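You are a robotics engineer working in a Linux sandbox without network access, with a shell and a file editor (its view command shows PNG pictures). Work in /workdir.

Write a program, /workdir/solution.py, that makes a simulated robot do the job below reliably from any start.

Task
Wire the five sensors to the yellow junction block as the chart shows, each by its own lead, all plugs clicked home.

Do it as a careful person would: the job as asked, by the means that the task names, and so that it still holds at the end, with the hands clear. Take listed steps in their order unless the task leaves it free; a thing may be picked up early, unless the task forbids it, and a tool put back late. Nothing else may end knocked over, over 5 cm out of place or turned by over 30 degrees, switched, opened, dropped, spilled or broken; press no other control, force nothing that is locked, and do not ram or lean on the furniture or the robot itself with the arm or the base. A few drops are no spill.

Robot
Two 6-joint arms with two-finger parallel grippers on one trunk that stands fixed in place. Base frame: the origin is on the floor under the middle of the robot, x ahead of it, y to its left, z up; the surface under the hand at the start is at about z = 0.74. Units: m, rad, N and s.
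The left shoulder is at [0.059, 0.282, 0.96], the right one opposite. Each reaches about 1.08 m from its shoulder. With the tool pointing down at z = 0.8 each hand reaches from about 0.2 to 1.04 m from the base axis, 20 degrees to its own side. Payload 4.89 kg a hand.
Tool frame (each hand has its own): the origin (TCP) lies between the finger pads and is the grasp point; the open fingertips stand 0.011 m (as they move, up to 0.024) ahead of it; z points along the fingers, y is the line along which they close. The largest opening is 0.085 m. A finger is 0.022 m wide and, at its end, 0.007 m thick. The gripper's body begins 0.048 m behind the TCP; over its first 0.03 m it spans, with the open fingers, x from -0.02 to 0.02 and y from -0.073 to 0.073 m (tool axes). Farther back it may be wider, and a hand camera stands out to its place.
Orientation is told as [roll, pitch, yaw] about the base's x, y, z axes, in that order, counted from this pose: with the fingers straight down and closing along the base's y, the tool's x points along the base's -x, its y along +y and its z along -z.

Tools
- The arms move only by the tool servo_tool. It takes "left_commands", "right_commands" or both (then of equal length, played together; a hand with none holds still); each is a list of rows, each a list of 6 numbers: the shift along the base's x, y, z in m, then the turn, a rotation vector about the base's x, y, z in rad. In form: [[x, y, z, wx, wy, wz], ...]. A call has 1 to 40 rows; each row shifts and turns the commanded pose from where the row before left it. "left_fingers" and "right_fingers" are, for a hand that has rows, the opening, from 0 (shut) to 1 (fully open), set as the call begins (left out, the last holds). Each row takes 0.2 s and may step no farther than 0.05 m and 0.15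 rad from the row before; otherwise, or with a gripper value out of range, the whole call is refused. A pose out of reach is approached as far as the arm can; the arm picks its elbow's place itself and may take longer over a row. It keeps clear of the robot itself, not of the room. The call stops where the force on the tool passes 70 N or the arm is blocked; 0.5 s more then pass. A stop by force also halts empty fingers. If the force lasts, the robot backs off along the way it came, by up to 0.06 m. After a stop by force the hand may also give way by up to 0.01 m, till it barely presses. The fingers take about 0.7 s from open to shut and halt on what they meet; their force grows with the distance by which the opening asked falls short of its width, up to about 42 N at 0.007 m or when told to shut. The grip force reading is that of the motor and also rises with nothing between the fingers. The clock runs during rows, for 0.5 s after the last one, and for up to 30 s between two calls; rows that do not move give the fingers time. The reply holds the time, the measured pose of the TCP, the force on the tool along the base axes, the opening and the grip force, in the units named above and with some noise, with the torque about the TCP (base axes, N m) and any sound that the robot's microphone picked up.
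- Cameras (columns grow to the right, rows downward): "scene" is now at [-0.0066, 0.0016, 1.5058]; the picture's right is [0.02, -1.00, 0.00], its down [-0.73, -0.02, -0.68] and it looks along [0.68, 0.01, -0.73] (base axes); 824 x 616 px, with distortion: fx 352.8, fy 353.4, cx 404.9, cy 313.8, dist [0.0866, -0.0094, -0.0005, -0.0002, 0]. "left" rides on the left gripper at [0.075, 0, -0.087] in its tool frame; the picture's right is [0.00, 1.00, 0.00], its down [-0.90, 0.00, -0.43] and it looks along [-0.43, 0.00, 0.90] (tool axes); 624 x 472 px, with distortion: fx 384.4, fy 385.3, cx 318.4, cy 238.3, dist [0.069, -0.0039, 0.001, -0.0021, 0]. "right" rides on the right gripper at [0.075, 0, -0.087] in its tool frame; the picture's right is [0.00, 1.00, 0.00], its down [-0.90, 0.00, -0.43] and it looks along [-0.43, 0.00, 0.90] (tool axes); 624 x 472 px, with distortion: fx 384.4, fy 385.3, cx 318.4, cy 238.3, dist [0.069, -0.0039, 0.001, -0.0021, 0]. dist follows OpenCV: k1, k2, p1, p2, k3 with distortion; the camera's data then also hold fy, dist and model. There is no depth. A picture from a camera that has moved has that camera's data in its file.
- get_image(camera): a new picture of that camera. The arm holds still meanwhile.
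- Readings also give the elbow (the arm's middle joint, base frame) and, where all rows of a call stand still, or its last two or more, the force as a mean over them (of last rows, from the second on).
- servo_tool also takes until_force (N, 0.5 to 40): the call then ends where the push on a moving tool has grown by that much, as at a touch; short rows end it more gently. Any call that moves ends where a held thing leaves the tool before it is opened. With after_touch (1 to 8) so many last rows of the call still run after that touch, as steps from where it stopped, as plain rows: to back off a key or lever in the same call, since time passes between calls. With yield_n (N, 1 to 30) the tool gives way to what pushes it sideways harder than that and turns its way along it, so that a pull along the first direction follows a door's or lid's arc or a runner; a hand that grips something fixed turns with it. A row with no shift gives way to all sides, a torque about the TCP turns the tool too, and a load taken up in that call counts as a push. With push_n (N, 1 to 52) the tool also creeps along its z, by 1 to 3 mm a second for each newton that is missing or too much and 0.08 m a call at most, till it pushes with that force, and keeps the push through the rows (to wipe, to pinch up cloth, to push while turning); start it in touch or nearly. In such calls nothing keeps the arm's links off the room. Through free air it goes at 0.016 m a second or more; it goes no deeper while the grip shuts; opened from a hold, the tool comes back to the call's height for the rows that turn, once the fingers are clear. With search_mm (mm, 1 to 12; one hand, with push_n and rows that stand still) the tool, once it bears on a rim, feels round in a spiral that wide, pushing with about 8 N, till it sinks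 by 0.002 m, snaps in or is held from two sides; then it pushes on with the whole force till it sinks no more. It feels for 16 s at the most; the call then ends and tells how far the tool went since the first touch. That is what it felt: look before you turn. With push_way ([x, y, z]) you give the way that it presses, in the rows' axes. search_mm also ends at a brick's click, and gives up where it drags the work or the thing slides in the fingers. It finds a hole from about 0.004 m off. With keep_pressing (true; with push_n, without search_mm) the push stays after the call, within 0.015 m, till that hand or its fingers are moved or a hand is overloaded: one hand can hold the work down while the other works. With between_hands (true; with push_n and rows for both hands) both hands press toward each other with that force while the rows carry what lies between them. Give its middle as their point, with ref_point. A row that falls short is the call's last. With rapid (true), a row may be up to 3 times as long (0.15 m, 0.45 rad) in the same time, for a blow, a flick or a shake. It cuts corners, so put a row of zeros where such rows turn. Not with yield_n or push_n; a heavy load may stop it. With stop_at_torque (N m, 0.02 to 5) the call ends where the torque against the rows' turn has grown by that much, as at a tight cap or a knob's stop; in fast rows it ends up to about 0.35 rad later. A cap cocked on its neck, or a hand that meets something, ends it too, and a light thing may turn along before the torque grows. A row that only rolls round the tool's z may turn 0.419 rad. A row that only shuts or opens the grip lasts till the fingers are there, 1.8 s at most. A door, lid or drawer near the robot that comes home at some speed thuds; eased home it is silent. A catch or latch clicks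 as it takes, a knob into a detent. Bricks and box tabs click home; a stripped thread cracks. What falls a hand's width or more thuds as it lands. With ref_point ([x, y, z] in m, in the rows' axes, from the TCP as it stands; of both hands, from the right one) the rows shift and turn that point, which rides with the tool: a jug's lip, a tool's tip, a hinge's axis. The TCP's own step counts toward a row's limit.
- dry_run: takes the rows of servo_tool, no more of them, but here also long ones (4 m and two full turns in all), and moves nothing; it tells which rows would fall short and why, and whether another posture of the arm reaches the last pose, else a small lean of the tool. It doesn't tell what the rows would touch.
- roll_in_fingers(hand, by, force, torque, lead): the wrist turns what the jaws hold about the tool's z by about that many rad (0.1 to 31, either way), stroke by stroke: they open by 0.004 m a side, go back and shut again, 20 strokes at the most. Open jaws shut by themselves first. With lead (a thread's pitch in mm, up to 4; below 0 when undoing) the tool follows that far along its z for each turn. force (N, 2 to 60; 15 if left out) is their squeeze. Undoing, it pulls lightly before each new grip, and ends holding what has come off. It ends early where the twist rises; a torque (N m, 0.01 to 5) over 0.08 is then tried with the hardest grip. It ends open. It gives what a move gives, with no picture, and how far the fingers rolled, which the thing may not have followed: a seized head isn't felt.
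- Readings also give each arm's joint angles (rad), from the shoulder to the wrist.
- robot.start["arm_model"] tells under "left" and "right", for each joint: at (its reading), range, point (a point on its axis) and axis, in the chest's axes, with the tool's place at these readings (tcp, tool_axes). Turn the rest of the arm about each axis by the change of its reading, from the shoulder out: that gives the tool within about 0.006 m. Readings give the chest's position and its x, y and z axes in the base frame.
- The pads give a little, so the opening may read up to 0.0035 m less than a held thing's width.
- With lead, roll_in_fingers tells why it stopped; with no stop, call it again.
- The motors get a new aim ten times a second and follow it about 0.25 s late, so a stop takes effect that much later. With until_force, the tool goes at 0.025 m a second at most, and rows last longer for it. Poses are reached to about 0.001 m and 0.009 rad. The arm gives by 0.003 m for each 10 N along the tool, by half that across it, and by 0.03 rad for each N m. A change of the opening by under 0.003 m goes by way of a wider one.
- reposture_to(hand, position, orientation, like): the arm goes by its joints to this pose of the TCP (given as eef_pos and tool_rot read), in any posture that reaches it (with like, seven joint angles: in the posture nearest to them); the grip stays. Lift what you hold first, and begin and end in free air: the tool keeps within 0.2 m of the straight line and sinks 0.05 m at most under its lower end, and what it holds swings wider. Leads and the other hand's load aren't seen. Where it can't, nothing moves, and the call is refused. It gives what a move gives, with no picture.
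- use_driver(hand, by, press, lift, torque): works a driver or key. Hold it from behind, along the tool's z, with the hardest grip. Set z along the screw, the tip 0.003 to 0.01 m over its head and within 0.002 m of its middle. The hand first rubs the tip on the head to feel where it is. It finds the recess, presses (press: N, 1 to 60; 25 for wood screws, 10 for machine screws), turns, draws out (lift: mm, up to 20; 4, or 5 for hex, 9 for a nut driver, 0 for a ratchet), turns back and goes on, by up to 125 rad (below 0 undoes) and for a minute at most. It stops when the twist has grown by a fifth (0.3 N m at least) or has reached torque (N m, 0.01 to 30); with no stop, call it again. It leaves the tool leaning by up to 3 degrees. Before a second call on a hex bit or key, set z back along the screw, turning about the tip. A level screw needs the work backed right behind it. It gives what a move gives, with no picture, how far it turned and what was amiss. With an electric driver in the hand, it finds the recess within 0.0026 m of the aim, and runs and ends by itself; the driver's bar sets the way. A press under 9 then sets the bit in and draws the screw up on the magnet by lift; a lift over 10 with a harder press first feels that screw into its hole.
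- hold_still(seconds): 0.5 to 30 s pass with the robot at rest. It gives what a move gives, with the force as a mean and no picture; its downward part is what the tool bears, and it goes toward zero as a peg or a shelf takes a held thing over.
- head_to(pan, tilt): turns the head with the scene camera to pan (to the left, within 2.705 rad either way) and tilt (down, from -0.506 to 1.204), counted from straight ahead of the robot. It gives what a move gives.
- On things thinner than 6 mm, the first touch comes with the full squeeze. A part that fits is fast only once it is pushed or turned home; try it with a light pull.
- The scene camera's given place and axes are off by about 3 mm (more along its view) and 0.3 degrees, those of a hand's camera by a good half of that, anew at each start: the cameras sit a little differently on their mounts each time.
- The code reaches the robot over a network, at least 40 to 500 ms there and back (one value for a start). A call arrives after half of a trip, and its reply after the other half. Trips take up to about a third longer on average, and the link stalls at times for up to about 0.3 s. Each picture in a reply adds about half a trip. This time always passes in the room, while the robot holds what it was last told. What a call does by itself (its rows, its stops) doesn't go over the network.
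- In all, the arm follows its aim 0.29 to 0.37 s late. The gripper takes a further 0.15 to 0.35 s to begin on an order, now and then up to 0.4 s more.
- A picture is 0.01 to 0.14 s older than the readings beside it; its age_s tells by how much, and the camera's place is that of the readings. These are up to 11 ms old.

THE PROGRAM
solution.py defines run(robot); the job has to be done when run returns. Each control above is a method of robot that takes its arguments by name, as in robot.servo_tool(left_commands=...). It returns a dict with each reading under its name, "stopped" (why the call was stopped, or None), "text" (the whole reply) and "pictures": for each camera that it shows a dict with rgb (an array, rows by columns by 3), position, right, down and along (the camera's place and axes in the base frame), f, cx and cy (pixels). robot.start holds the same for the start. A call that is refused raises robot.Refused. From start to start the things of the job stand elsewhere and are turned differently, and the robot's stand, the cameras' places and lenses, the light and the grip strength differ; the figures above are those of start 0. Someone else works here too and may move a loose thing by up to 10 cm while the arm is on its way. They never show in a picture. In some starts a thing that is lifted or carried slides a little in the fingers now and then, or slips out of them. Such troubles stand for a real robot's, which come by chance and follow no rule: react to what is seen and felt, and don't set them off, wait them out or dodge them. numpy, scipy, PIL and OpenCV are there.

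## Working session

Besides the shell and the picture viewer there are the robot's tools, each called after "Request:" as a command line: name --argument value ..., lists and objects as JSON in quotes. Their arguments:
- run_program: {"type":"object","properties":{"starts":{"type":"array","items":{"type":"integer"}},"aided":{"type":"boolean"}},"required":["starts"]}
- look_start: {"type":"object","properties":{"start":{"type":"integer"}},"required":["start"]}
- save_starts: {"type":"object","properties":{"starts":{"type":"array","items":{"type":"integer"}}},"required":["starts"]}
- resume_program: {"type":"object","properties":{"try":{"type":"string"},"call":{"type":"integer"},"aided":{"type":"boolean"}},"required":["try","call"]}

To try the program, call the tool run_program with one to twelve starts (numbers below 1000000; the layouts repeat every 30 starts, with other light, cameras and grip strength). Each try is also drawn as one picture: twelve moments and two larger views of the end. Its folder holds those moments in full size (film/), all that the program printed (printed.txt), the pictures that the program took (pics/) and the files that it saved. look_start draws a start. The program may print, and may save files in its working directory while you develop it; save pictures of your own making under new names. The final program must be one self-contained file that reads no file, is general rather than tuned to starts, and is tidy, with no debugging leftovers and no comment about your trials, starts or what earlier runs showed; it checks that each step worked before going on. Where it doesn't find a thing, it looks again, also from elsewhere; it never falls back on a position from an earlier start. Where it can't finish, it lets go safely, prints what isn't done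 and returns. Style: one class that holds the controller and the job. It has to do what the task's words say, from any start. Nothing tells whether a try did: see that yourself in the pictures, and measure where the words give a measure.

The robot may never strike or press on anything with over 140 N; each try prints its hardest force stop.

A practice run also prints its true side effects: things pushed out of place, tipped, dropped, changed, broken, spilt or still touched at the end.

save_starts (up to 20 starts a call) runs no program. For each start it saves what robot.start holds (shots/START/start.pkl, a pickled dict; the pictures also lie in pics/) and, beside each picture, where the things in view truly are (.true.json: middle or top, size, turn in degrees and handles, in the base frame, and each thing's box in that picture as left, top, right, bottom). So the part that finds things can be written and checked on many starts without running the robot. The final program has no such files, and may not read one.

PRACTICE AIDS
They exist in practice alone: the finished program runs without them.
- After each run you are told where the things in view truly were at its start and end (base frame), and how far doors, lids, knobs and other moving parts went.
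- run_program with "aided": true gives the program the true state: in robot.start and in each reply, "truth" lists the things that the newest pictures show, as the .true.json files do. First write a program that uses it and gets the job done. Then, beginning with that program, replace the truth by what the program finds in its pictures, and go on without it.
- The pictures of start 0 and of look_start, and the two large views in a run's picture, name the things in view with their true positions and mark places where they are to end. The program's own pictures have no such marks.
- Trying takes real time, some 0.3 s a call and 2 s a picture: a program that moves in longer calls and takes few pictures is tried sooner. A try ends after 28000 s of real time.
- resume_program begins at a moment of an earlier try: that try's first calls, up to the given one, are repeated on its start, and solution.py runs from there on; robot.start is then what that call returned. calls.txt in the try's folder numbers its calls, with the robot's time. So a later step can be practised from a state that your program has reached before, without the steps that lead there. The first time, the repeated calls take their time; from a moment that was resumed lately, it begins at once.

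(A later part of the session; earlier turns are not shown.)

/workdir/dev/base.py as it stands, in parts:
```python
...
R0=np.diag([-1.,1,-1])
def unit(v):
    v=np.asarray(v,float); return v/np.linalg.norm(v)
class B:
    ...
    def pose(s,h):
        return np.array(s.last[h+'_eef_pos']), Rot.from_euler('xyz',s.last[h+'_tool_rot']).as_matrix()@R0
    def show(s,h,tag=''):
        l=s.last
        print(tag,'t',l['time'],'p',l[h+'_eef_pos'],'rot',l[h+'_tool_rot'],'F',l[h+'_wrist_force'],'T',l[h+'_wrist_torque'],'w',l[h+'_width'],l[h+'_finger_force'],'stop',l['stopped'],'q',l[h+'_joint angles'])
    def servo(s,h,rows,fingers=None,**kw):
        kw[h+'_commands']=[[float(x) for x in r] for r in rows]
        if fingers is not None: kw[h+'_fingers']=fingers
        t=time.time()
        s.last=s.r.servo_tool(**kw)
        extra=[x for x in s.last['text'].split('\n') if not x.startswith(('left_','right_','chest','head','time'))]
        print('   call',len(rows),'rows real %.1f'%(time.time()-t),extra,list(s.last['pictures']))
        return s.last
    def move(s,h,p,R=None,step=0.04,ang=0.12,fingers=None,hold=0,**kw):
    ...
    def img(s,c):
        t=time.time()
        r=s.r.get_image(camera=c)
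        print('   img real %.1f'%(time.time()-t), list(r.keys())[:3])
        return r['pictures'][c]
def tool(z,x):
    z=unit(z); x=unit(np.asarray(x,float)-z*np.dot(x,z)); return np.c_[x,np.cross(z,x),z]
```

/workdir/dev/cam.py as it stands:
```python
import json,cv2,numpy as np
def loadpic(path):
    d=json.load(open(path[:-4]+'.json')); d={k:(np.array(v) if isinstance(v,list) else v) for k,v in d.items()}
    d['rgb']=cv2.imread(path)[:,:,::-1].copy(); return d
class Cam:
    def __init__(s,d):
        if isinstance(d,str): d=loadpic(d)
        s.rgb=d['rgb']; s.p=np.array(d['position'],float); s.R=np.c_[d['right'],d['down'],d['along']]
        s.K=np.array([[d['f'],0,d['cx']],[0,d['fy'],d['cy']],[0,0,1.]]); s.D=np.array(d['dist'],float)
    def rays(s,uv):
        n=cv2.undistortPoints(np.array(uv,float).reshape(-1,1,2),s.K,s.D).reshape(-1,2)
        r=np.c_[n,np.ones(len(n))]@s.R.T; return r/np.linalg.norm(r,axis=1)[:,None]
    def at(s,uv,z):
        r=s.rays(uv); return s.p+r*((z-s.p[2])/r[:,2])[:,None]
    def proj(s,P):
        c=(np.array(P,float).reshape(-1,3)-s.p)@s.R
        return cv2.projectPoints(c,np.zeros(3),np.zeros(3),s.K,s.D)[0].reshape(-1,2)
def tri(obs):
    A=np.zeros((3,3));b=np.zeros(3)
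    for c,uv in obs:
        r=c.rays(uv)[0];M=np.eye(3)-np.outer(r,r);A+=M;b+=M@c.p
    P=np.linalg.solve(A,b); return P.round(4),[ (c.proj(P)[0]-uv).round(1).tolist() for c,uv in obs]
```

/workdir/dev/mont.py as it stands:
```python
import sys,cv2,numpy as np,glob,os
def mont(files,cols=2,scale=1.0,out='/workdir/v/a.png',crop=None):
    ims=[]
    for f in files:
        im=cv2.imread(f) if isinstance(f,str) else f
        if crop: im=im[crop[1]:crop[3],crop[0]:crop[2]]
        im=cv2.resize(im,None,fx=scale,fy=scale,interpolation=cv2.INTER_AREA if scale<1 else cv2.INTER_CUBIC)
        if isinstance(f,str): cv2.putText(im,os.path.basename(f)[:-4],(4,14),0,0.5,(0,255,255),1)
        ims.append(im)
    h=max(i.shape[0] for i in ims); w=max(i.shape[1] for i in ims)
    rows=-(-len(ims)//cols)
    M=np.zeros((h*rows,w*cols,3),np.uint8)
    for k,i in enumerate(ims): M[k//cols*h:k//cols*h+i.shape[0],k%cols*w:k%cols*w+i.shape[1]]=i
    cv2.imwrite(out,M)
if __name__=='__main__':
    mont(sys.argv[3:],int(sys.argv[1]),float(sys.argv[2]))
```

```bash
cd /workdir; grep -v "img real" runs/005_start0/printed.txt | cut -c1-220 | head -22; ls runs/005_start0/pics/*.png | xargs -n1 basename | tr '\n' ' '; python3 dev/mont.py 3 0.75 $(ls runs/005_start0/pics/*{left,right}.png | grep -v 000_ | sort)
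```

```text
   call 5 rows real 0.8 ["right joints allow a turn about the tool's z of: [3.142, -2.793]"] []
 t 1.7 p [0.5507, -0.3503, 1.001] rot [0.003, 0.0, 0.0] F [-0.3, -0.2, 0.3] T [0.02, 0.01, -0.03] w 0.0852 0.1 stop None q [-0.134, 0.028, 0.0, 1.913, 1.941, 1.567, -0.134]
   call 15 rows real 1.4 ["left joints allow a turn about the tool's z of: [3.84, -2.094]"] []
 t 5.4 p [0.6105, 0.1667, 0.8264] rot [-0.002, 0.787, 1.141] F [0.4, -0.2, -0.2] T [0.0, 0.0, 0.0] w 0.0338 0.0 stop None q [-0.059, 0.602, 0.0, 1.731, 1.895, 0.895, 0.927]
   call 2 rows real 1.2 ["left joints allow a turn about the tool's z of: [3.84, -2.094]"] []
 t 8.5 p [0.6127, 0.1667, 0.7676] rot [-0.002, 0.787, 1.141] F [-0.1, -1.0, -0.4] T [-0.02, -0.02, -0.02] w 0.0338 0.1 stop None q [-0.059, 0.709, 0.0, 1.742, 2.011, 0.895, 0.927]
   call 6 rows real 1.1 ["left joints allow a turn about the tool's z of: [4.014, -2.094]"] []
 t 10.5 p [0.6117, 0.1655, 0.7667] rot [0.003, 0.778, 1.145] F [0.3, 1.0, 0.5] T [0.03, -0.01, 0.01] w 0.0147 42.4 stop None q [-0.054, 0.707, 0.0, 1.745, 2.019, 0.901, 0.937]
   call 3 rows real 1.3 ["left joints allow a turn about the tool's z of: [3.84, -2.094]"] []
 t 11.8 p [0.6117, 0.1647, 0.8459] rot [0.002, 0.787, 1.143] F [-1.0, -1.5, -0.7] T [0.01, -0.02, 0.02] w 0.0147 41.5 stop None q [-0.056, 0.574, 0.0, 1.714, 1.85, 0.894, 0.93]
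tip [1.58700577e-02 3.02086111e-17 4.30918831e-02] [ 7.07106781e-01 -7.35435293e-17  7.07106781e-01]
   call 16 rows real 4.3 ["left joints allow a turn about the tool's z of: [3.142, -2.793]"] []
 t 15.9 p [0.7205, 0.1503, 0.8917] rot [-0.003, -0.787, 0.004] F [0.5, -0.2, -0.8] T [0.01, 0.04, -0.02] w 0.0147 41.4 stop None q [0.262, 0.6, 0.0, 1.915, 3.285, 1.754, 0.188]
   call 3 rows real 1.4 ["left joints allow a turn about the tool's z of: [3.142, -2.793]"] []
 t 17.3 p [0.8271, 0.1122, 0.8625] rot [-0.004, -0.783, -0.004] F [0.2, -0.4, -1.2] T [-0.01, -0.01, 0.0] w 0.0147 41.8 stop None q [0.274, 0.829, 0.0, 1.548, 3.143, 1.758, 0.194]
   call 16 rows real 2.7 ["right joints allow a turn about the tool's z of: [1.745, -4.189]"] []
 t 21.3 p [0.7998, -0.1975, 0.9303] rot [-0.011, 1.03, -1.578] F [-0.7, -0.6, 0.9] T [0.01, 0.03, -0.01] w 0.0852 0.1 stop None q [-0.161, 0.75, 0.0, 1.325, 1.803, 0.564, 1.258]
   call 1 rows real 1.3 ["left joints allow a turn about the tool's z of: [3.142, -2.793]"] []
 t 22.2 p [0.8283, 0.1121, 0.8474] rot [-0.003, -0.784, 0.006] F [-0.4, 0.3, 0.2] T [-0.06, 0.03, -0.03] w 0.0147 42.1 stop None q [0.276, 0.857, 0.0, 1.541, 3.164, 1.765, 0.201]
   call 5 rows real 1.7 ["left joints allow a turn about the tool's z of: [3.142, -2.793]"] []
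 t 24.0 p [0.8292, 0.1131, 0.8435] rot [-0.003, -0.786, 0.005] F [0.6, 0.8, 2.7] T [-0.01, -0.02, -0.01] w 0.0147 42.1 stop None q [0.274, 0.866, 0.0, 1.539, 3.173, 1.763, 0.199]
tip [0.84847409 0.11306709 0.80181934]
000_left.png 000_right.png 000_scene.png 004_left.png 006_left.png 009_left.png 011_left.png 012_scene.png 014_left.png 015_scene.png 017_left.png 020_right.png 022_left.png 028_left.png 029_right.png 
```

View /workdir/v/a.png

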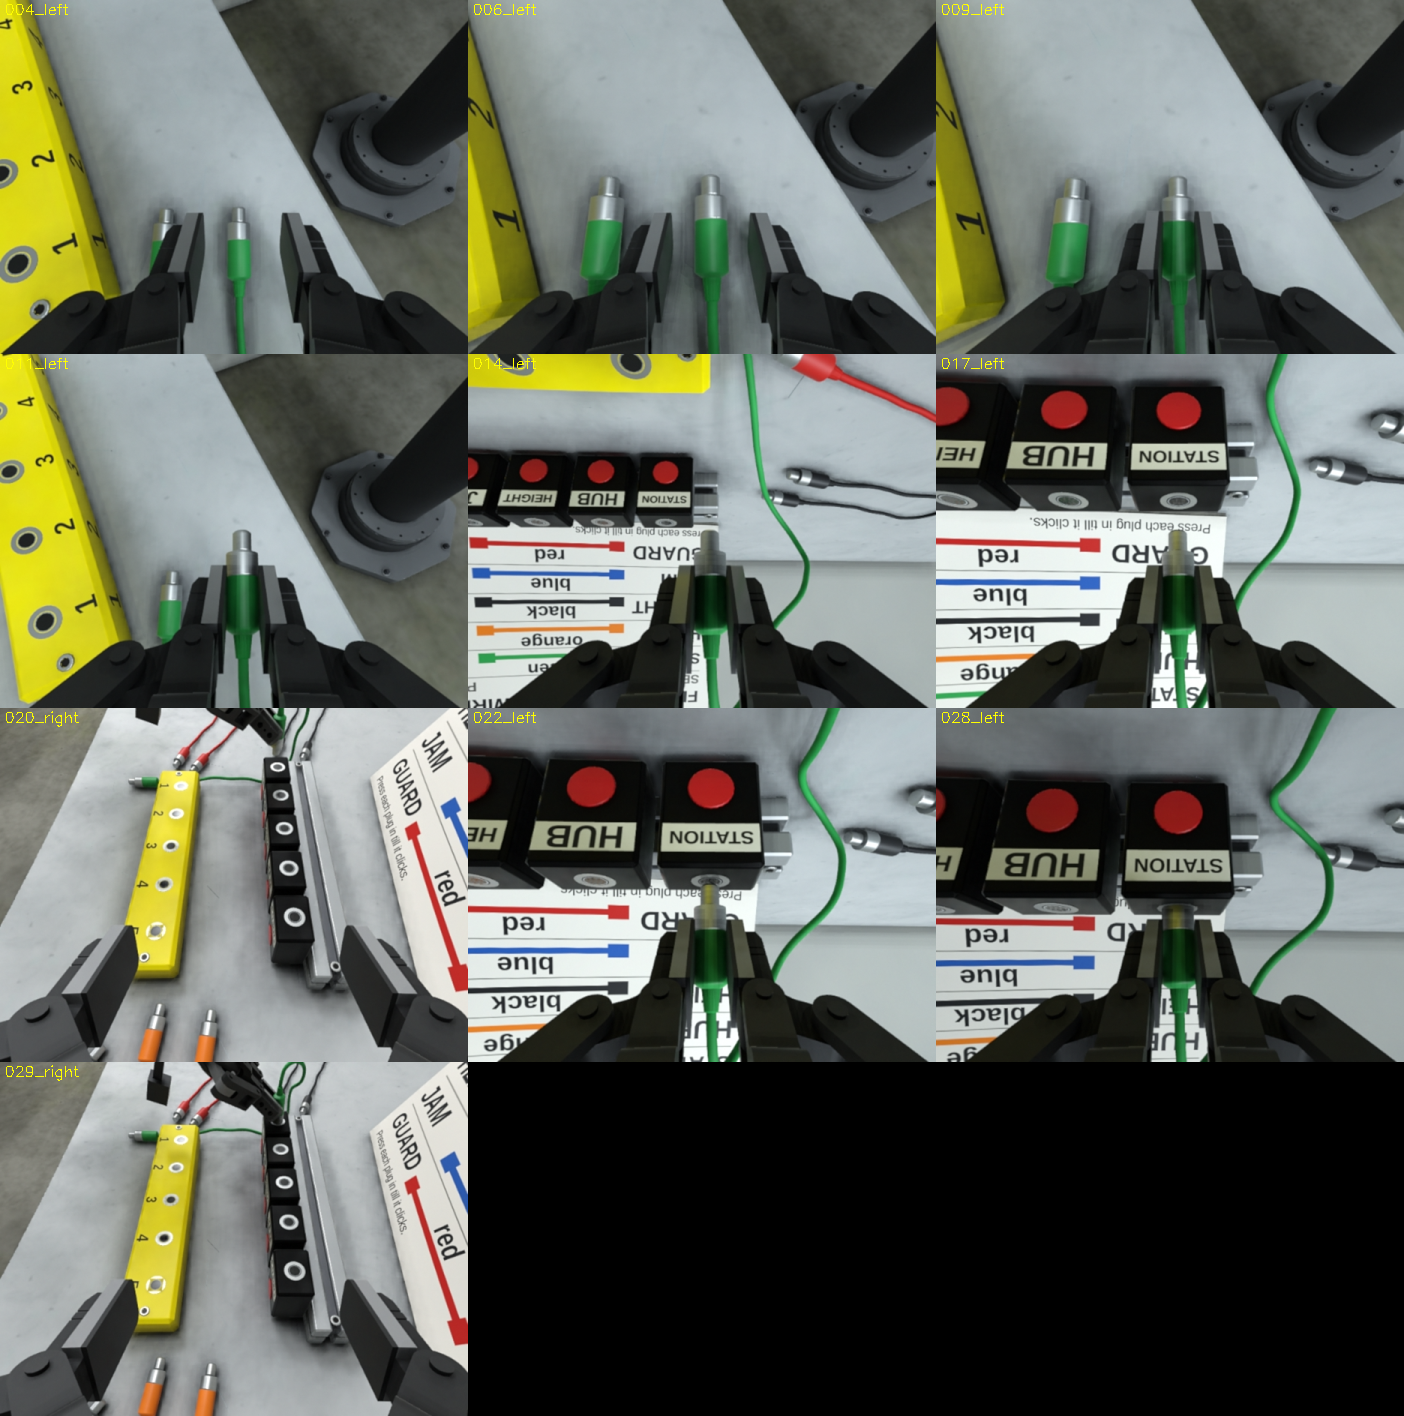

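View /workdir/runs/005_start0/film.png

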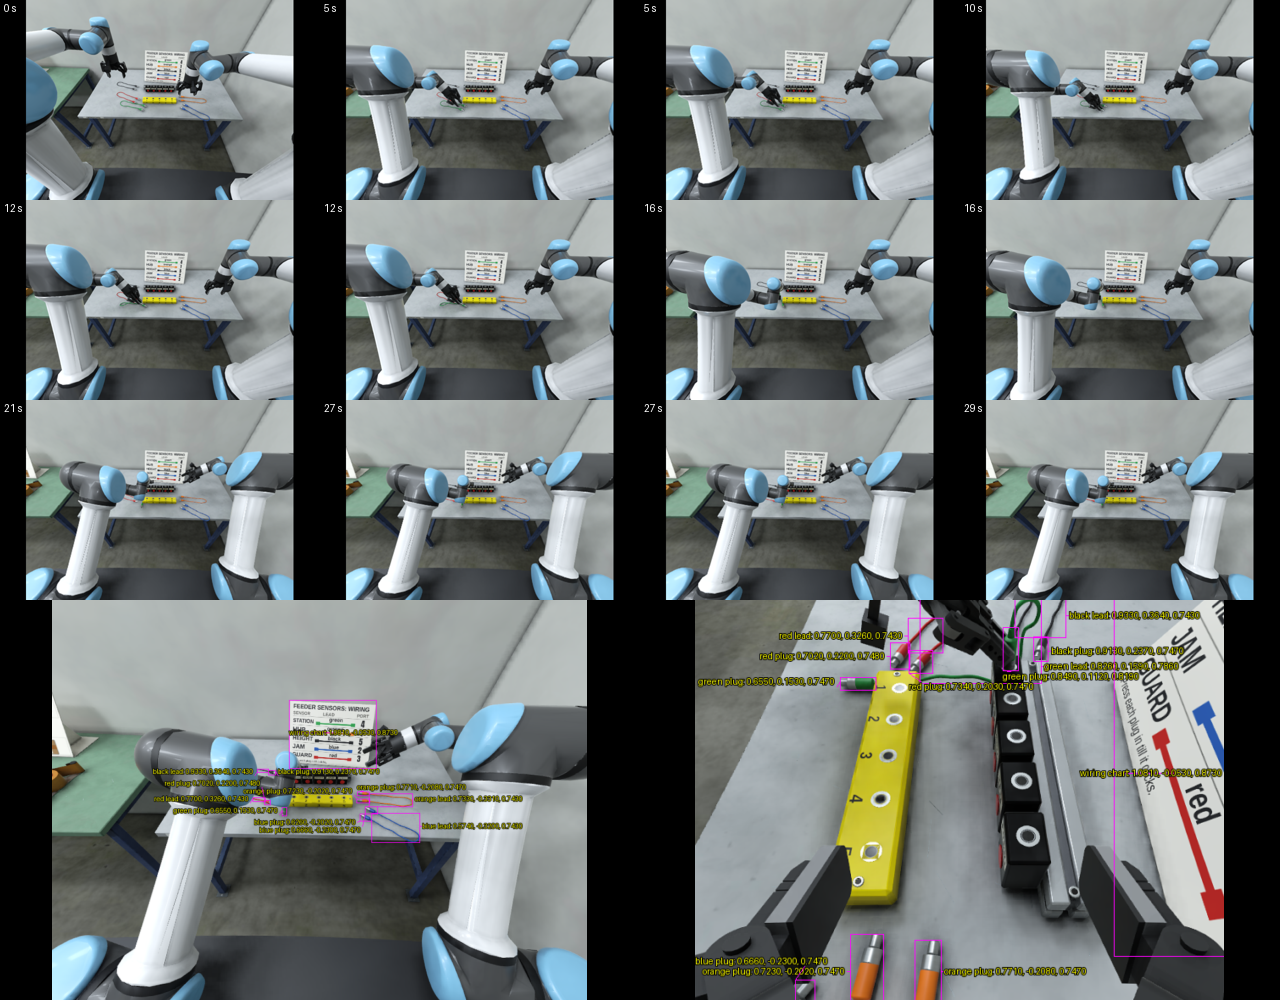

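```bash
cd /workdir; cat dev/base.py > solution.py; cat >> solution.py <<'EOF'
def run(robot):
    b=B(robot)
    h='left'
    Z=np.array([0,0,1.])
    def look(h,c,t,up=Z):
        al=unit(np.array(t)-c); dn=unit(np.array(up)-al*np.dot(up,al)); 
        C=np.c_[np.cross(dn,al),dn,al]; Ct=np.array([[0,1,0],[-0.903,0,-0.43],[-0.43,0,0.903]]).T
        R=C@Ct.T; b.move(h,np.array(c)-R@np.array([0.075,0,-0.087]),R); b.img(h)
    look('right',[0.76,-0.16,0.93],[0.76,0.11,0.88])
    for k in range(5):
        b.servo(h,[[0,0,0.0007,0,0,0]]*3,until_force=25); b.show(h)
        if b.last['stopped']: break
    b.img(h); b.img('right')
EOF
tail -3 runs/005_start0/calls.txt
```

```text
23 29.0 s servo_tool
24 29.1 s get_image
25 29.1 s get_image
```

Request:
resume_program --try "005_start0" --call 25

```text
start 0: the program ran to its end; ended at 39 s after 9 calls; force stops 0; side effects: green lead a is still touched; picture: runs/006_start0/film.png
truly, at the start (base frame, m): green lead middle [0.666, 0.263, 0.743]; green plug middle [0.606, 0.153, 0.747], turned 155.0 degrees; green plug middle [0.65, 0.133, 0.747], turned -24.0 degrees; orange lead middle [0.733, -0.331, 0.743]; orange plug middle [0.723, -0.202, 0.747], turned -6.0 degrees; orange plug middle [0.771, -0.208, 0.747], turned -6.0 degrees; black lead middle [0.933, 0.364, 0.743]; black plug middle [0.868, 0.254, 0.747], turned 160.0 degrees; black plug middle [0.913, 0.237, 0.747], turned -20.0 degrees; blue lead middle [0.574, -0.32, 0.743]; blue plug middle [0.626, -0.202, 0.747], turned -35.0 degrees; blue plug middle [0.666, -0.23, 0.747], turned -34.0 degrees; red lead middle [0.769, 0.327, 0.743]; red plug middle [0.691, 0.225, 0.747], turned 153.0 degrees; red plug middle [0.734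, 0.203, 0.747], turned -27.0 degrees
truly, at the end (base frame, m): green lead middle [0.819, 0.169, 0.785]; green plug middle [0.85, 0.112, 0.819], turned 177.0 degrees; green plug middle [0.654, 0.152, 0.747], turned -90.0 degrees; orange lead middle [0.733, -0.331, 0.743]; orange plug middle [0.723, -0.202, 0.747], turned -6.0 degrees; orange plug middle [0.771, -0.208, 0.747], turned -6.0 degrees; black lead middle [0.933, 0.364, 0.743]; black plug middle [0.868, 0.254, 0.747], turned 160.0 degrees; black plug middle [0.913, 0.237, 0.747], turned -20.0 degrees; blue lead middle [0.574, -0.32, 0.743]; blue plug middle [0.626, -0.202, 0.747], turned -35.0 degrees; blue plug middle [0.666, -0.23, 0.747], turned -34.0 degrees; red lead middle [0.769, 0.327, 0.743]; red plug middle [0.691, 0.225, 0.748], turned -25.0 degrees; red plug middle [0.734, 0.203, 0.747], turned -27.0 degrees; wiring chart middle [1.081, -0.053, 0.873], turned -95.0 degrees
   call 27 rows real 2.2 ['right hand out of reach, approached as far as the arm can: row 14 (row 14: joint 6 at its end (1 is at the shoulder); short by 0.005 m and 0.07 rad)', "right joints allow a turn about the tool's z of: [0.0, -6.109]"] []
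 t 32.7 p [0.7788, -0.1275, 0.9334] rot [-0.993, 0.024, 3.124] F [0.5, 0.0, -0.2] T [0.01, 0.0, 0.02] w 0.0852 0.0 stop None q [-0.063, 0.709, 0.0, 1.436, 2.1, 0.578, 3.06]
   img real 2.1 ['stopped', 'text', 'taken']
   call 3 rows real 0.8 ["left joints allow a turn about the tool's z of: [3.142, -2.793]"] []
 t 34.0 p [0.8299, 0.1125, 0.8327] rot [0.002, -0.798, 0.0] F [0.2, -2.5, 7.9] T [-0.03, -0.17, -0.01] w 0.0149 41.7 stop None q [0.276, 0.888, 0.0, 1.538, 3.204, 1.768, 0.195]
   call 3 rows real 0.9 ["left joints allow a turn about the tool's z of: [3.142, -2.793]"] []
 t 35.3 p [0.83, 0.1126, 0.8328] rot [0.0, -0.792, 0.0] F [0.9, -1.5, 4.2] T [-0.04, -0.13, -0.02] w 0.0149 41.6 stop None q [0.274, 0.887, 0.0, 1.538, 3.197, 1.765, 0.195]
   call 3 rows real 0.8 ["left joints allow a turn about the tool's z of: [3.142, -2.793]"] []
 t 36.6 p [0.8301, 0.1126, 0.8329] rot [0.0, -0.79, 0.0] F [2.0, -2.3, 2.0] T [-0.09, -0.11, -0.03] w 0.0149 41.2 stop None q [0.274, 0.887, 0.0, 1.536, 3.194, 1.765, 0.195]
   call 3 rows real 0.8 ["left joints allow a turn about the tool's z of: [3.142, -2.793]"] []
 t 37.9 p [0.8301, 0.1125, 0.8329] rot [0.002, -0.789, 0.0] F [4.7, -0.8, -1.9] T [-0.05, -0.11, 0.02] w 0.0149 42.1 stop None q [0.276, 0.887, 0.0, 1.536, 3.19, 1.766, 0.195]
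   call 3 rows real 1.3 ["left joints allow a turn about the tool's z of: [3.142, -2.793]"] []
 t 39.1 p [0.8304, 0.1125, 0.8331] rot [0.005, -0.778, -0.002] F [0.0, 0.1, -9.4] T [-0.03, 0.2, 0.0] w 0.0149 42.1 stop None q [0.274, 0.883, 0.0, 1.532, 3.173, 1.766, 0.197]
   img real 1.0 ['stopped', 'text', 'taken']
   img real 0.8 ['stopped', 'text', 'taken']
```

```bash
cd /workdir; ls runs/006_start0/pics/; python3 dev/mont.py 2 1.0 $(ls runs/006_start0/pics/*{left,right}.png | sort | tail -2)
```

```text
031_right.json
031_right.png
034_right.json
034_right.png
041_left.json
041_left.png
042_right.json
042_right.png
```

View /workdir/v/a.png

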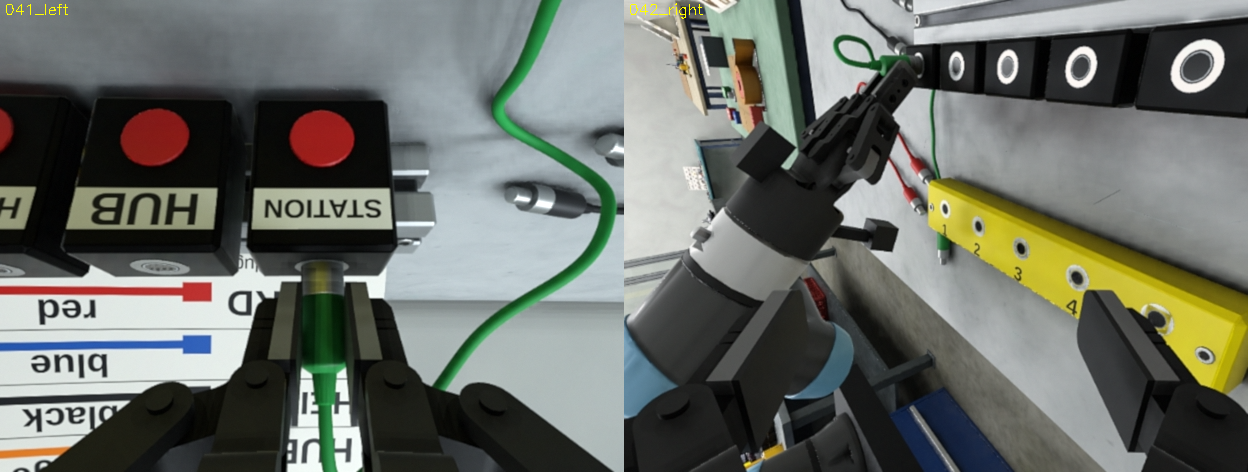

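```bash
cd /workdir; cat >> dev/base.py <<'EOF'
Z=np.array([0,0,1.])
CT=np.array([[0,1,0],[-0.903,0,-0.43],[-0.43,0,0.903]]).T
def campose(c,t,down=Z):
    al=unit(np.array(t)-c); dn=unit(np.array(down)-al*np.dot(down,al))
    R=np.c_[np.cross(dn,al),dn,al]@CT.T
    return np.array(c)-R@np.array([0.075,0,-0.087]),R
EOF
cat dev/base.py > solution.py; cat >> solution.py <<'EOF'
def run(robot):
    b=B(robot)
    h='left'
    def snap(name):
        p=b.img('right'); pickle.dump((p,b.pose('left'),b.last['left_width']),open(name+'.pkl','wb'))
    b.move('right',[0.55,-0.35,1.0])
    b.move('right',*campose([0.6,-0.2,1.05],[0.6,0.2,1.05]))
    b.move(h,[0.6,0.2,0.95],R0,fingers=0.35,hold=4); snap('side')
    Rz=Rot.from_euler('z',np.pi/2).as_matrix()
    b.move(h,[0.6,0.2,0.95],Rz@R0,hold=2); snap('front35')
    b.move(h,[0.6,0.2,0.95],Rz@R0,fingers=0.17,hold=5); snap('front17')
    a=np.radians(45)
    d=np.array([np.cos(np.radians(245.5)),np.sin(np.radians(245.5)),0])
    c=np.array([0.606,0.153,0.7475])
    R=tool(d*np.cos(a)-Z*np.sin(a),d*np.sin(a)+Z*np.cos(a))
    corner=np.array([-0.011,0,0.024])
    g=c-d*0.005; g[2]=0.742
    p=g-R@corner
    b.move(h,p+Z*0.06,R,fingers=0.4,hold=3)
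    b.move(h,p,R,until_force=5)
    b.move(h,p,R,fingers=0.0,hold=5)
    b.move('right',*campose([0.6,-0.25,1.05],[0.6,0.2,0.95]))
    for z in (0.2,0.35,0.45,0.52):
        b.move(h,p+Z*z,R); snap('lift%d'%(z*100))
    b.r.hold_still(seconds=1); snap('x1')
    b.r.hold_still(seconds=5); snap('x2')
    b.img('scene')
    R2=tool([1,0,-1],[-1,0,-1])
    b.move(h,p+Z*0.45,R2); snap('x3')
    b.move(h,p+Z*0.3+[0.1,0,0],R2); snap('x4')
EOF
```

```text
(no output)
```

Request:
run_program --starts '[0]'

```text
start 0: the program ran to its end; ended at 42 s after 29 calls; force stops 0; side effects: green lead a is still touched; picture: runs/007_start0/film.png
truly, at the start (base frame, m): green lead middle [0.666, 0.263, 0.743]; green plug middle [0.606, 0.153, 0.747], turned 155.0 degrees; green plug middle [0.65, 0.133, 0.747], turned -24.0 degrees; orange lead middle [0.733, -0.331, 0.743]; orange plug middle [0.723, -0.202, 0.747], turned -6.0 degrees; orange plug middle [0.771, -0.208, 0.747], turned -6.0 degrees; black lead middle [0.933, 0.364, 0.743]; black plug middle [0.868, 0.254, 0.747], turned 160.0 degrees; black plug middle [0.913, 0.237, 0.747], turned -20.0 degrees; blue lead middle [0.574, -0.32, 0.743]; blue plug middle [0.626, -0.202, 0.747], turned -35.0 degrees; blue plug middle [0.666, -0.23, 0.747], turned -34.0 degrees; red lead middle [0.769, 0.327, 0.743]; red plug middle [0.691, 0.225, 0.747], turned 153.0 degrees; red plug middle [0.734, 0.203, 0.747], turned -27.0 degrees
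truly, at the end (base frame, m): green lead middle [0.777, 0.227, 0.962]; green plug middle [0.73, 0.167, 1.052], turned 178.0 degrees; green plug middle [0.768, 0.198, 0.764], turned 4.0 degrees; orange lead middle [0.733, -0.331, 0.743]; orange plug middle [0.723, -0.202, 0.747], turned -6.0 degrees; orange plug middle [0.771, -0.208, 0.747], turned -6.0 degrees; black lead middle [0.933, 0.364, 0.743]; black plug middle [0.868, 0.254, 0.747], turned 160.0 degrees; black plug middle [0.913, 0.237, 0.747], turned -20.0 degrees; blue lead middle [0.574, -0.32, 0.743]; blue plug middle [0.626, -0.202, 0.747], turned -35.0 degrees; blue plug middle [0.666, -0.23, 0.747], turned -34.0 degrees; red lead middle [0.769, 0.327, 0.743]; red plug middle [0.691, 0.225, 0.748], turned 153.0 degrees; red plug middle [0.734, 0.203, 0.747], turned -27.0 degrees
4, -2.094]"] []
 t 21.8 p [0.6123, 0.1661, 0.7664] rot [0.009, 0.783, 1.15] F [0.0, 0.5, 0.1] T [-0.02, -0.01, -0.01] w 0.0148 41.7 stop None q [-0.058, 0.709, 0.0, 1.742, 2.012, 0.899, 0.935]
   call 2 rows real 0.7 ["right joints allow a turn about the tool's z of: [4.712, -1.222]"] []
 t 22.8 p [0.6003, -0.1353, 1.0553] rot [-0.007, -0.909, 1.573] F [-0.2, -0.3, 0.0] T [0.02, -0.03, 0.02] w 0.0852 0.0 stop None q [-0.075, 0.178, 0.0, 1.827, 1.918, 0.663, -1.688]
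   call 6 rows real 1.9 ["left joints allow a turn about the tool's z of: [3.84, -2.094]"] []
 t 24.7 p [0.6124, 0.1665, 0.9647] rot [-0.009, 0.786, 1.133] F [0.3, 0.5, -1.7] T [0.0, -0.02, 0.02] w 0.0148 42.0 stop None q [-0.058, 0.417, 0.0, 1.602, 1.585, 0.895, 0.923]
   img real 1.2 ['stopped', 'text', 'taken']
   call 4 rows real 1.6 ["left joints allow a turn about the tool's z of: [3.84, -2.094]"] []
 t 26.3 p [0.6141, 0.1665, 1.1187] rot [0.0, 0.784, 1.145] F [-0.4, 0.3, 0.1] T [0.01, 0.02, -0.01] w 0.0148 42.0 stop None q [-0.058, 0.326, 0.0, 1.323, 1.215, 0.895, 0.934]
   img real 1.5 ['stopped', 'text', 'taken']
   call 3 rows real 1.3 ["left joints allow a turn about the tool's z of: [3.84, -2.094]"] []
 t 27.6 p [0.612, 0.1654, 1.2155] rot [0.0, 0.784, 1.145] F [0.0, -0.8, -0.4] T [0.01, 0.03, 0.01] w 0.0148 41.9 stop None q [-0.056, 0.332, 0.0, 1.066, 0.967, 0.895, 0.935]
   img real 1.2 ['stopped', 'text', 'taken']
   call 2 rows real 1.2 ["left joints allow a turn about the tool's z of: [3.84, -2.094]"] []
 t 28.8 p [0.6107, 0.1676, 1.2869] rot [0.0, 0.789, 1.142] F [-0.3, 0.0, -0.7] T [-0.06, 0.02, -0.02] w 0.0148 42.3 stop None q [-0.061, 0.389, 0.0, 0.798, 0.745, 0.894, 0.923]
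   img real 1.2 ['stopped', 'text', 'taken']
   img real 1.2 ['stopped', 'text', 'taken']
   img real 1.5 ['stopped', 'text', 'taken']
   img real 1.6 ['stopped', 'text', 'taken']
   call 16 rows real 3.6 ["left joints allow a turn about the tool's z of: [3.142, -2.793]"] []
 t 40.1 p [0.6112, 0.1646, 1.2163] rot [0.003, -0.789, -0.003] F [-0.5, 0.9, -0.5] T [0.03, 0.03, -0.02] w 0.0148 41.5 stop None q [0.297, -0.049, 0.0, 1.792, 2.51, 1.78, 0.209]
   img real 1.3 ['stopped', 'text', 'taken']
   call 5 rows real 2.6 ["left joints allow a turn about the tool's z of: [3.142, -2.793]"] []
 t 41.9 p [0.7103, 0.167, 1.0677] rot [0.003, -0.789, -0.002] F [0.1, 0.1, -0.2] T [-0.02, 0.0, -0.02] w 0.0148 41.9 stop None q [0.236, 0.278, 0.0, 1.831, 2.883, 1.738, 0.166]
   img real 2.6 ['stopped', 'text', 'taken']
```

```bash
cd /workdir/dev; ls ../runs/007_start0; cat > o.py <<'EOF'
import pickle,numpy as np,cv2
from cam import *
from mont import mont
ims=[]
for n,ax in (('side',0),('front35',1),('front17',1)):
    p,(t,R),w=pickle.load(open(f'../runs/007_start0/{n}.pkl','rb')); c=Cam(p)
    res=0.0005;W,H=440,640
    X,Y=np.meshgrid(np.arange(W),np.arange(H))
    P=np.zeros((X.size,3)); P[:,ax]=(X.ravel()-W/2)*res; P[:,2]=Y.ravel()*res-0.28
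    uv=c.proj(t+P@R.T).astype(np.float32).reshape(H,W,2)
    o=cv2.remap(c.rgb,uv[...,0],uv[...,1],cv2.INTER_CUBIC)[:,:,::-1].copy()
    o=(255*(o/255.)**0.6).astype(np.uint8)
    for k in range(0,640,40): cv2.line(o,(0,k),(W,k),(0,0,255) if k==560 else (0,200,200),1); cv2.putText(o,str(int(k/2-280)),(0,k),0,0.35,(0,0,255))
    for k in range(20,440,40): cv2.line(o,(k,0),(k,H),(0,0,255) if k==220 else (0,200,200),1); cv2.putText(o,str(int((k-220)/2)),(k,630),0,0.35,(0,0,255))
    ims.append(o)
mont(ims,3,1.0)
mont([pickle.load(open(f'../runs/007_start0/{n}.pkl','rb'))[0]['rgb'][:,:,::-1].copy()[::-1,::-1] for n in ('lift20','lift35','lift45','lift52','x1','x2','x3','x4')],3,0.75,'../v/b.png')
EOF
python3 o.py
```

```text
calls.txt
film
film.png
front17.pkl
front35.pkl
lift20.pkl
lift35.pkl
lift45.pkl
lift52.pkl
pics
printed.txt
side.pkl
solution.py
x1.pkl
x2.pkl
x3.pkl
x4.pkl
```

View /workdir/v/a.png

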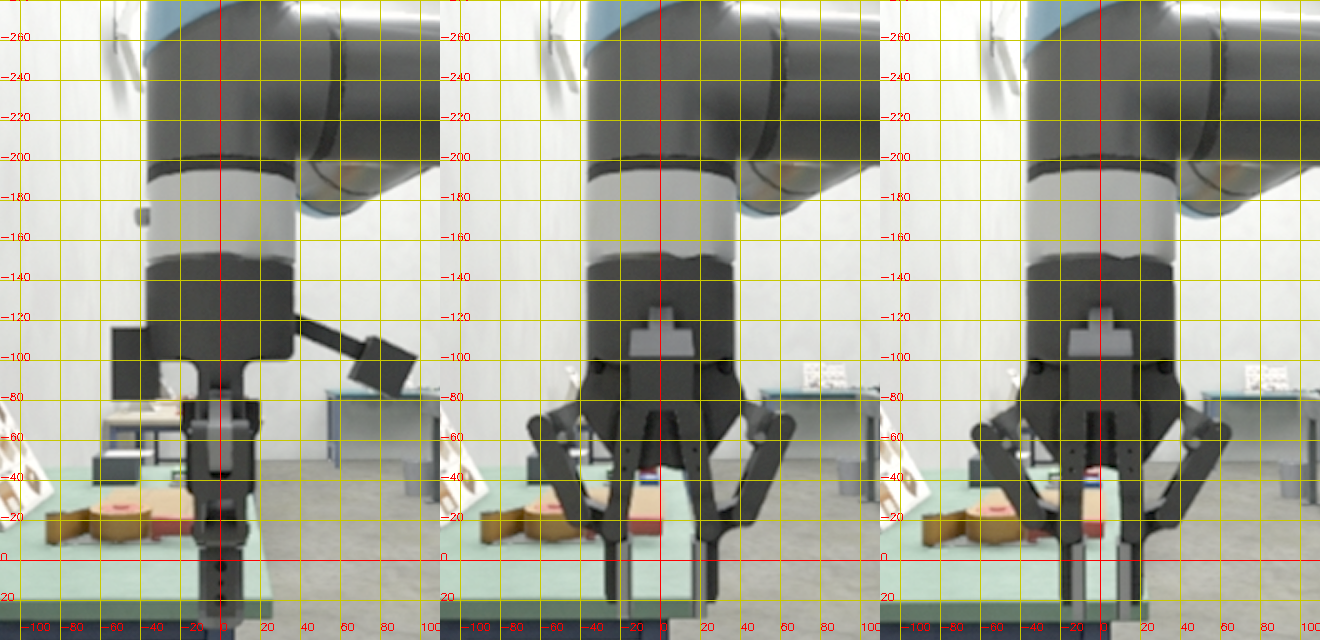

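View /workdir/v/b.png

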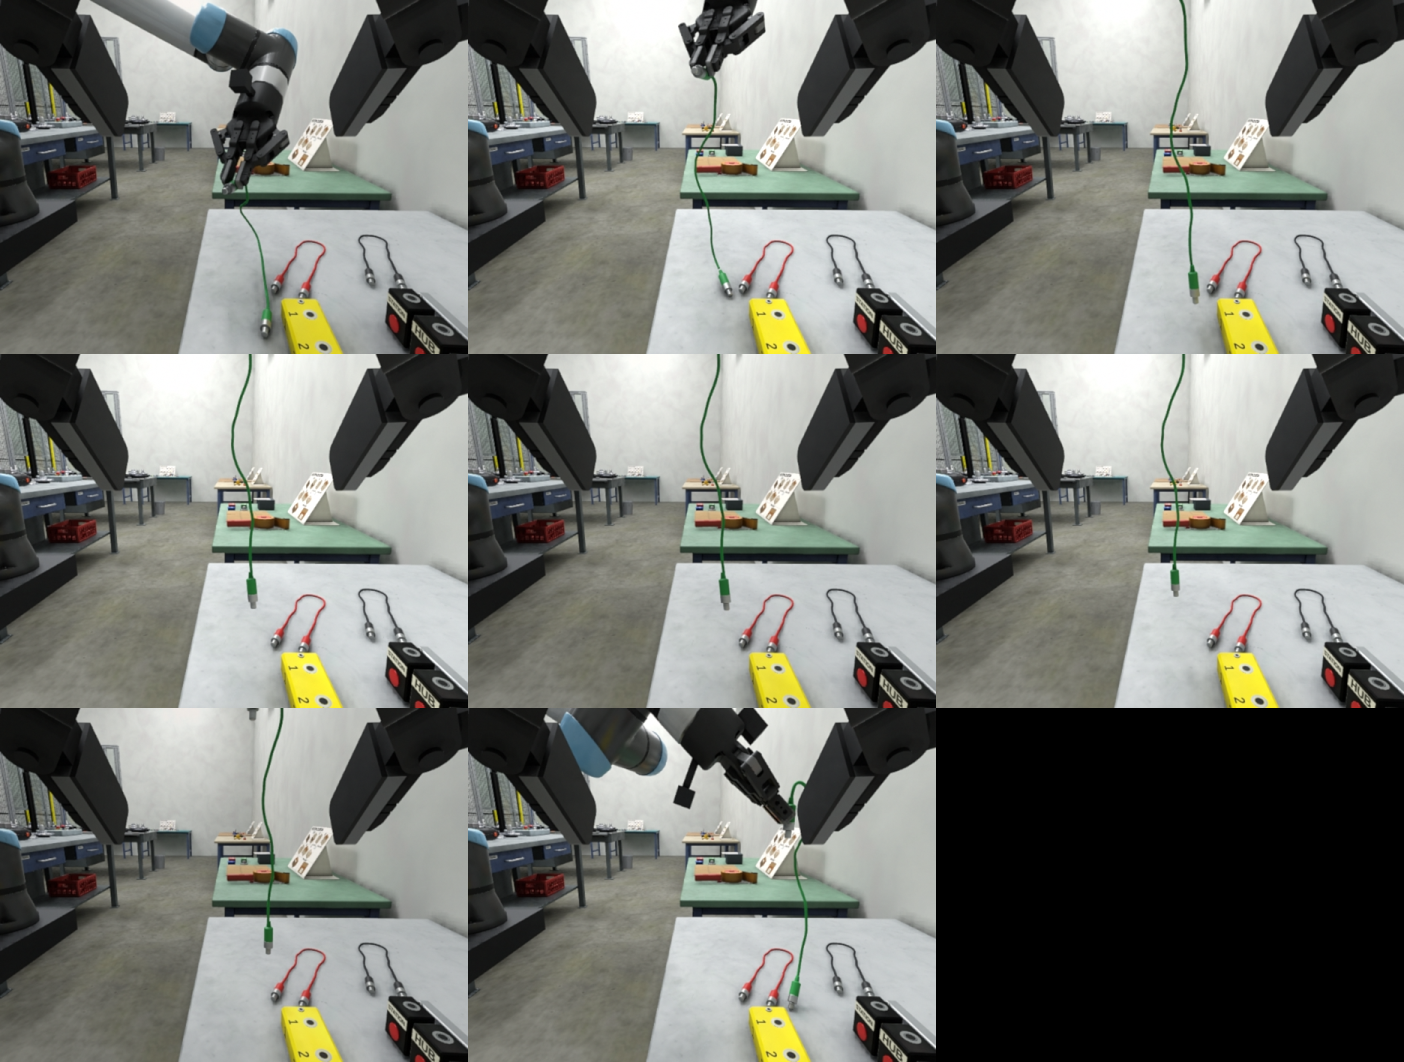

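```bash
cd /workdir; cat dev/base.py > solution.py; cat >> solution.py <<'EOF'
def run(robot):
    b=B(robot)
    h='left'
    b.move('right',[0.55,-0.35,1.0])
    a=np.radians(35)
    d=np.array([np.cos(np.radians(245.5)),np.sin(np.radians(245.5)),0])
    c=np.array([0.606,0.153,0.7475])
    R=tool(d*np.cos(a)-Z*np.sin(a),d*np.sin(a)+Z*np.cos(a))
    corner=np.array([-0.011,0,0.023])
    g=c-d*0.004; g[2]=0.7415
    p=g-R@corner
    b.move(h,p+Z*0.03,R,fingers=0.4,hold=3)
    b.move(h,p,R,until_force=5)
    b.move(h,p,R,fingers=0.0,hold=5)
    p,R=b.pose(h)
    b.move(h,p+Z*0.08,R); b.img(h)
    tip=R.T@(c+d*0.0275-p)
    for (sy,off,tilt) in [(0.112,(0.003,0,0),0),(0.056,(0,0.0035,0),0),(0.0,(0,0,0),8),(-0.056,(0,0,0),-8),(-0.112,(0.002,0,0),15)]:
        print('=====',sy,off,tilt)
        R2=Rot.from_euler('y',-a+np.radians(tilt)).as_matrix()@R0
        s=np.array([0.7135,sy+0.0005,0.770])+off
        b.move(h,s+Z*0.05-R2@tip,R2)
        b.move(h,s+Z*0.003-R2@tip,R2)
        t=lambda:print('   TIP',((b.pose(h)[0]+b.pose(h)[1]@tip-s+off)*1000).round(1))
        t()
        b.servo(h,[np.zeros(6)]*5,push_n=25,search_mm=6,push_way=[0,0,-1]); b.show(h); t()
        b.servo(h,[[0,0,0.002,0,0,0]]*20,until_force=40); b.show(h); t()
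        b.img(h)
        if b.last['stopped']: break
EOF
```

```text
(no output)
```

Request:
run_program --starts '[0]'

```text
start 0: the program ran to its end; ended at 95 s after 31 calls; force stops 0; side effects: green lead a is still touched; picture: runs/008_start0/film.png
truly, at the start (base frame, m): green lead middle [0.666, 0.263, 0.743]; green plug middle [0.606, 0.153, 0.747], turned 155.0 degrees; green plug middle [0.65, 0.133, 0.747], turned -24.0 degrees; orange lead middle [0.733, -0.331, 0.743]; orange plug middle [0.723, -0.202, 0.747], turned -6.0 degrees; orange plug middle [0.771, -0.208, 0.747], turned -6.0 degrees; black lead middle [0.933, 0.364, 0.743]; black plug middle [0.868, 0.254, 0.747], turned 160.0 degrees; black plug middle [0.913, 0.237, 0.747], turned -20.0 degrees; blue lead middle [0.574, -0.32, 0.743]; blue plug middle [0.626, -0.202, 0.747], turned -35.0 degrees; blue plug middle [0.666, -0.23, 0.747], turned -34.0 degrees; red lead middle [0.769, 0.327, 0.743]; red plug middle [0.691, 0.225, 0.747], turned 153.0 degrees; red plug middle [0.734, 0.203, 0.747], turned -27.0 degrees
truly, at the end (base frame, m): green lead middle [0.793, 0.031, 0.813]; green plug middle [0.734, -0.112, 0.828], turned -160.0 degrees; orange lead middle [0.733, -0.331, 0.743]; orange plug middle [0.723, -0.202, 0.747], turned -6.0 degrees; orange plug middle [0.771, -0.208, 0.747], turned -6.0 degrees; blue lead middle [0.574, -0.32, 0.743]; blue plug middle [0.626, -0.202, 0.747], turned -35.0 degrees; blue plug middle [0.666, -0.23, 0.747], turned -34.0 degrees; wiring chart middle [1.081, -0.053, 0.873], turned -95.0 degrees
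turn about the tool's z of: [3.316, -2.618]", 'the left tool went since the first touch: [0.0028, -0.0015, -0.0145]', 'heard: snap', 'stopped in row 5 (left hand): it sank and bears again, or is held from two sides; the commanded pose is now the measured one'] []
 t 71.9 p [0.6946, -0.0558, 0.7987] rot [-0.005, -0.913, 0.003] F [0.9, -0.2, 1.1] T [0.04, 0.0, 0.04] w 0.015 41.7 stop stopped in row 5 (left hand): it sank and bears again, or is held from two sides; the commanded pose is now the measured one q [0.613, 0.969, 0.0, 1.587, 3.368, 2.042, 0.408]
   TIP [ 9.8 -1.  -8.7]
   call 20 rows real 4.4 ["left joints allow a turn about the tool's z of: [3.316, -2.618]", 'heard: pop'] []
 t 76.5 p [0.6946, -0.0556, 0.8379] rot [-0.005, -0.911, 0.003] F [0.0, 0.1, -0.1] T [-0.01, 0.04, -0.01] w 0.015 41.7 stop None q [0.613, 0.894, 0.0, 1.602, 3.309, 2.04, 0.408]
   TIP [ 9.8 -0.8 30.5]
   img real 1.1 ['stopped', 'text', 'taken']
===== -0.112 (0.002, 0, 0) 15
   call 5 rows real 1.6 ["left joints allow a turn about the tool's z of: [3.491, -2.443]"] []
 t 78.3 p [0.7113, -0.1117, 0.8672] rot [0.004, -0.347, -0.001] F [0.2, 0.4, -0.3] T [-0.03, -0.01, 0.02] w 0.015 41.7 stop None q [0.579, 0.853, 0.0, 1.175, 2.321, 1.759, 0.55]
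   call 2 rows real 1.5 ["left joints allow a turn about the tool's z of: [3.491, -2.443]"] []
 t 79.4 p [0.7122, -0.1103, 0.8207] rot [-0.005, -0.354, 0.002] F [-0.9, 0.3, -0.5] T [-0.02, 0.01, 0.01] w 0.015 41.4 stop None q [0.576, 0.908, 0.0, 1.211, 2.421, 1.758, 0.548]
   TIP [3.3 0.5 3.8]
   call 5 rows real 8.9 ["left joints allow a turn about the tool's z of: [3.491, -2.443]", 'the left tool went since the first touch: [0.0075, -0.0007, -0.011]', 'stopped in row 5 (left hand): it sank and bears again, or is held from two sides; the commanded pose is now the measured one'] []
 t 89.9 p [0.72, -0.1114, 0.8041] rot [-0.024, -0.456, 0.002] F [0.6, 0.4, 1.5] T [0.02, 0.04, 0.01] w 0.0143 41.6 stop stopped in row 5 (left hand): it sank and bears again, or is held from two sides; the commanded pose is now the measured one q [0.583, 0.935, 0.0, 1.264, 2.599, 1.794, 0.532]
   TIP [ 15.8  -1.5 -12.1]
   call 20 rows real 4.2 ["left joints allow a turn about the tool's z of: [3.491, -2.443]"] []
 t 94.6 p [0.7205, -0.111, 0.8434] rot [-0.024, -0.456, 0.002] F [0.0, -0.6, -0.2] T [-0.01, 0.05, -0.01] w 0.0143 42.2 stop None q [0.583, 0.881, 0.0, 1.253, 2.534, 1.794, 0.532]
   TIP [16.3 -1.1 27.2]
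   img real 1.1 ['stopped', 'text', 'taken']
```

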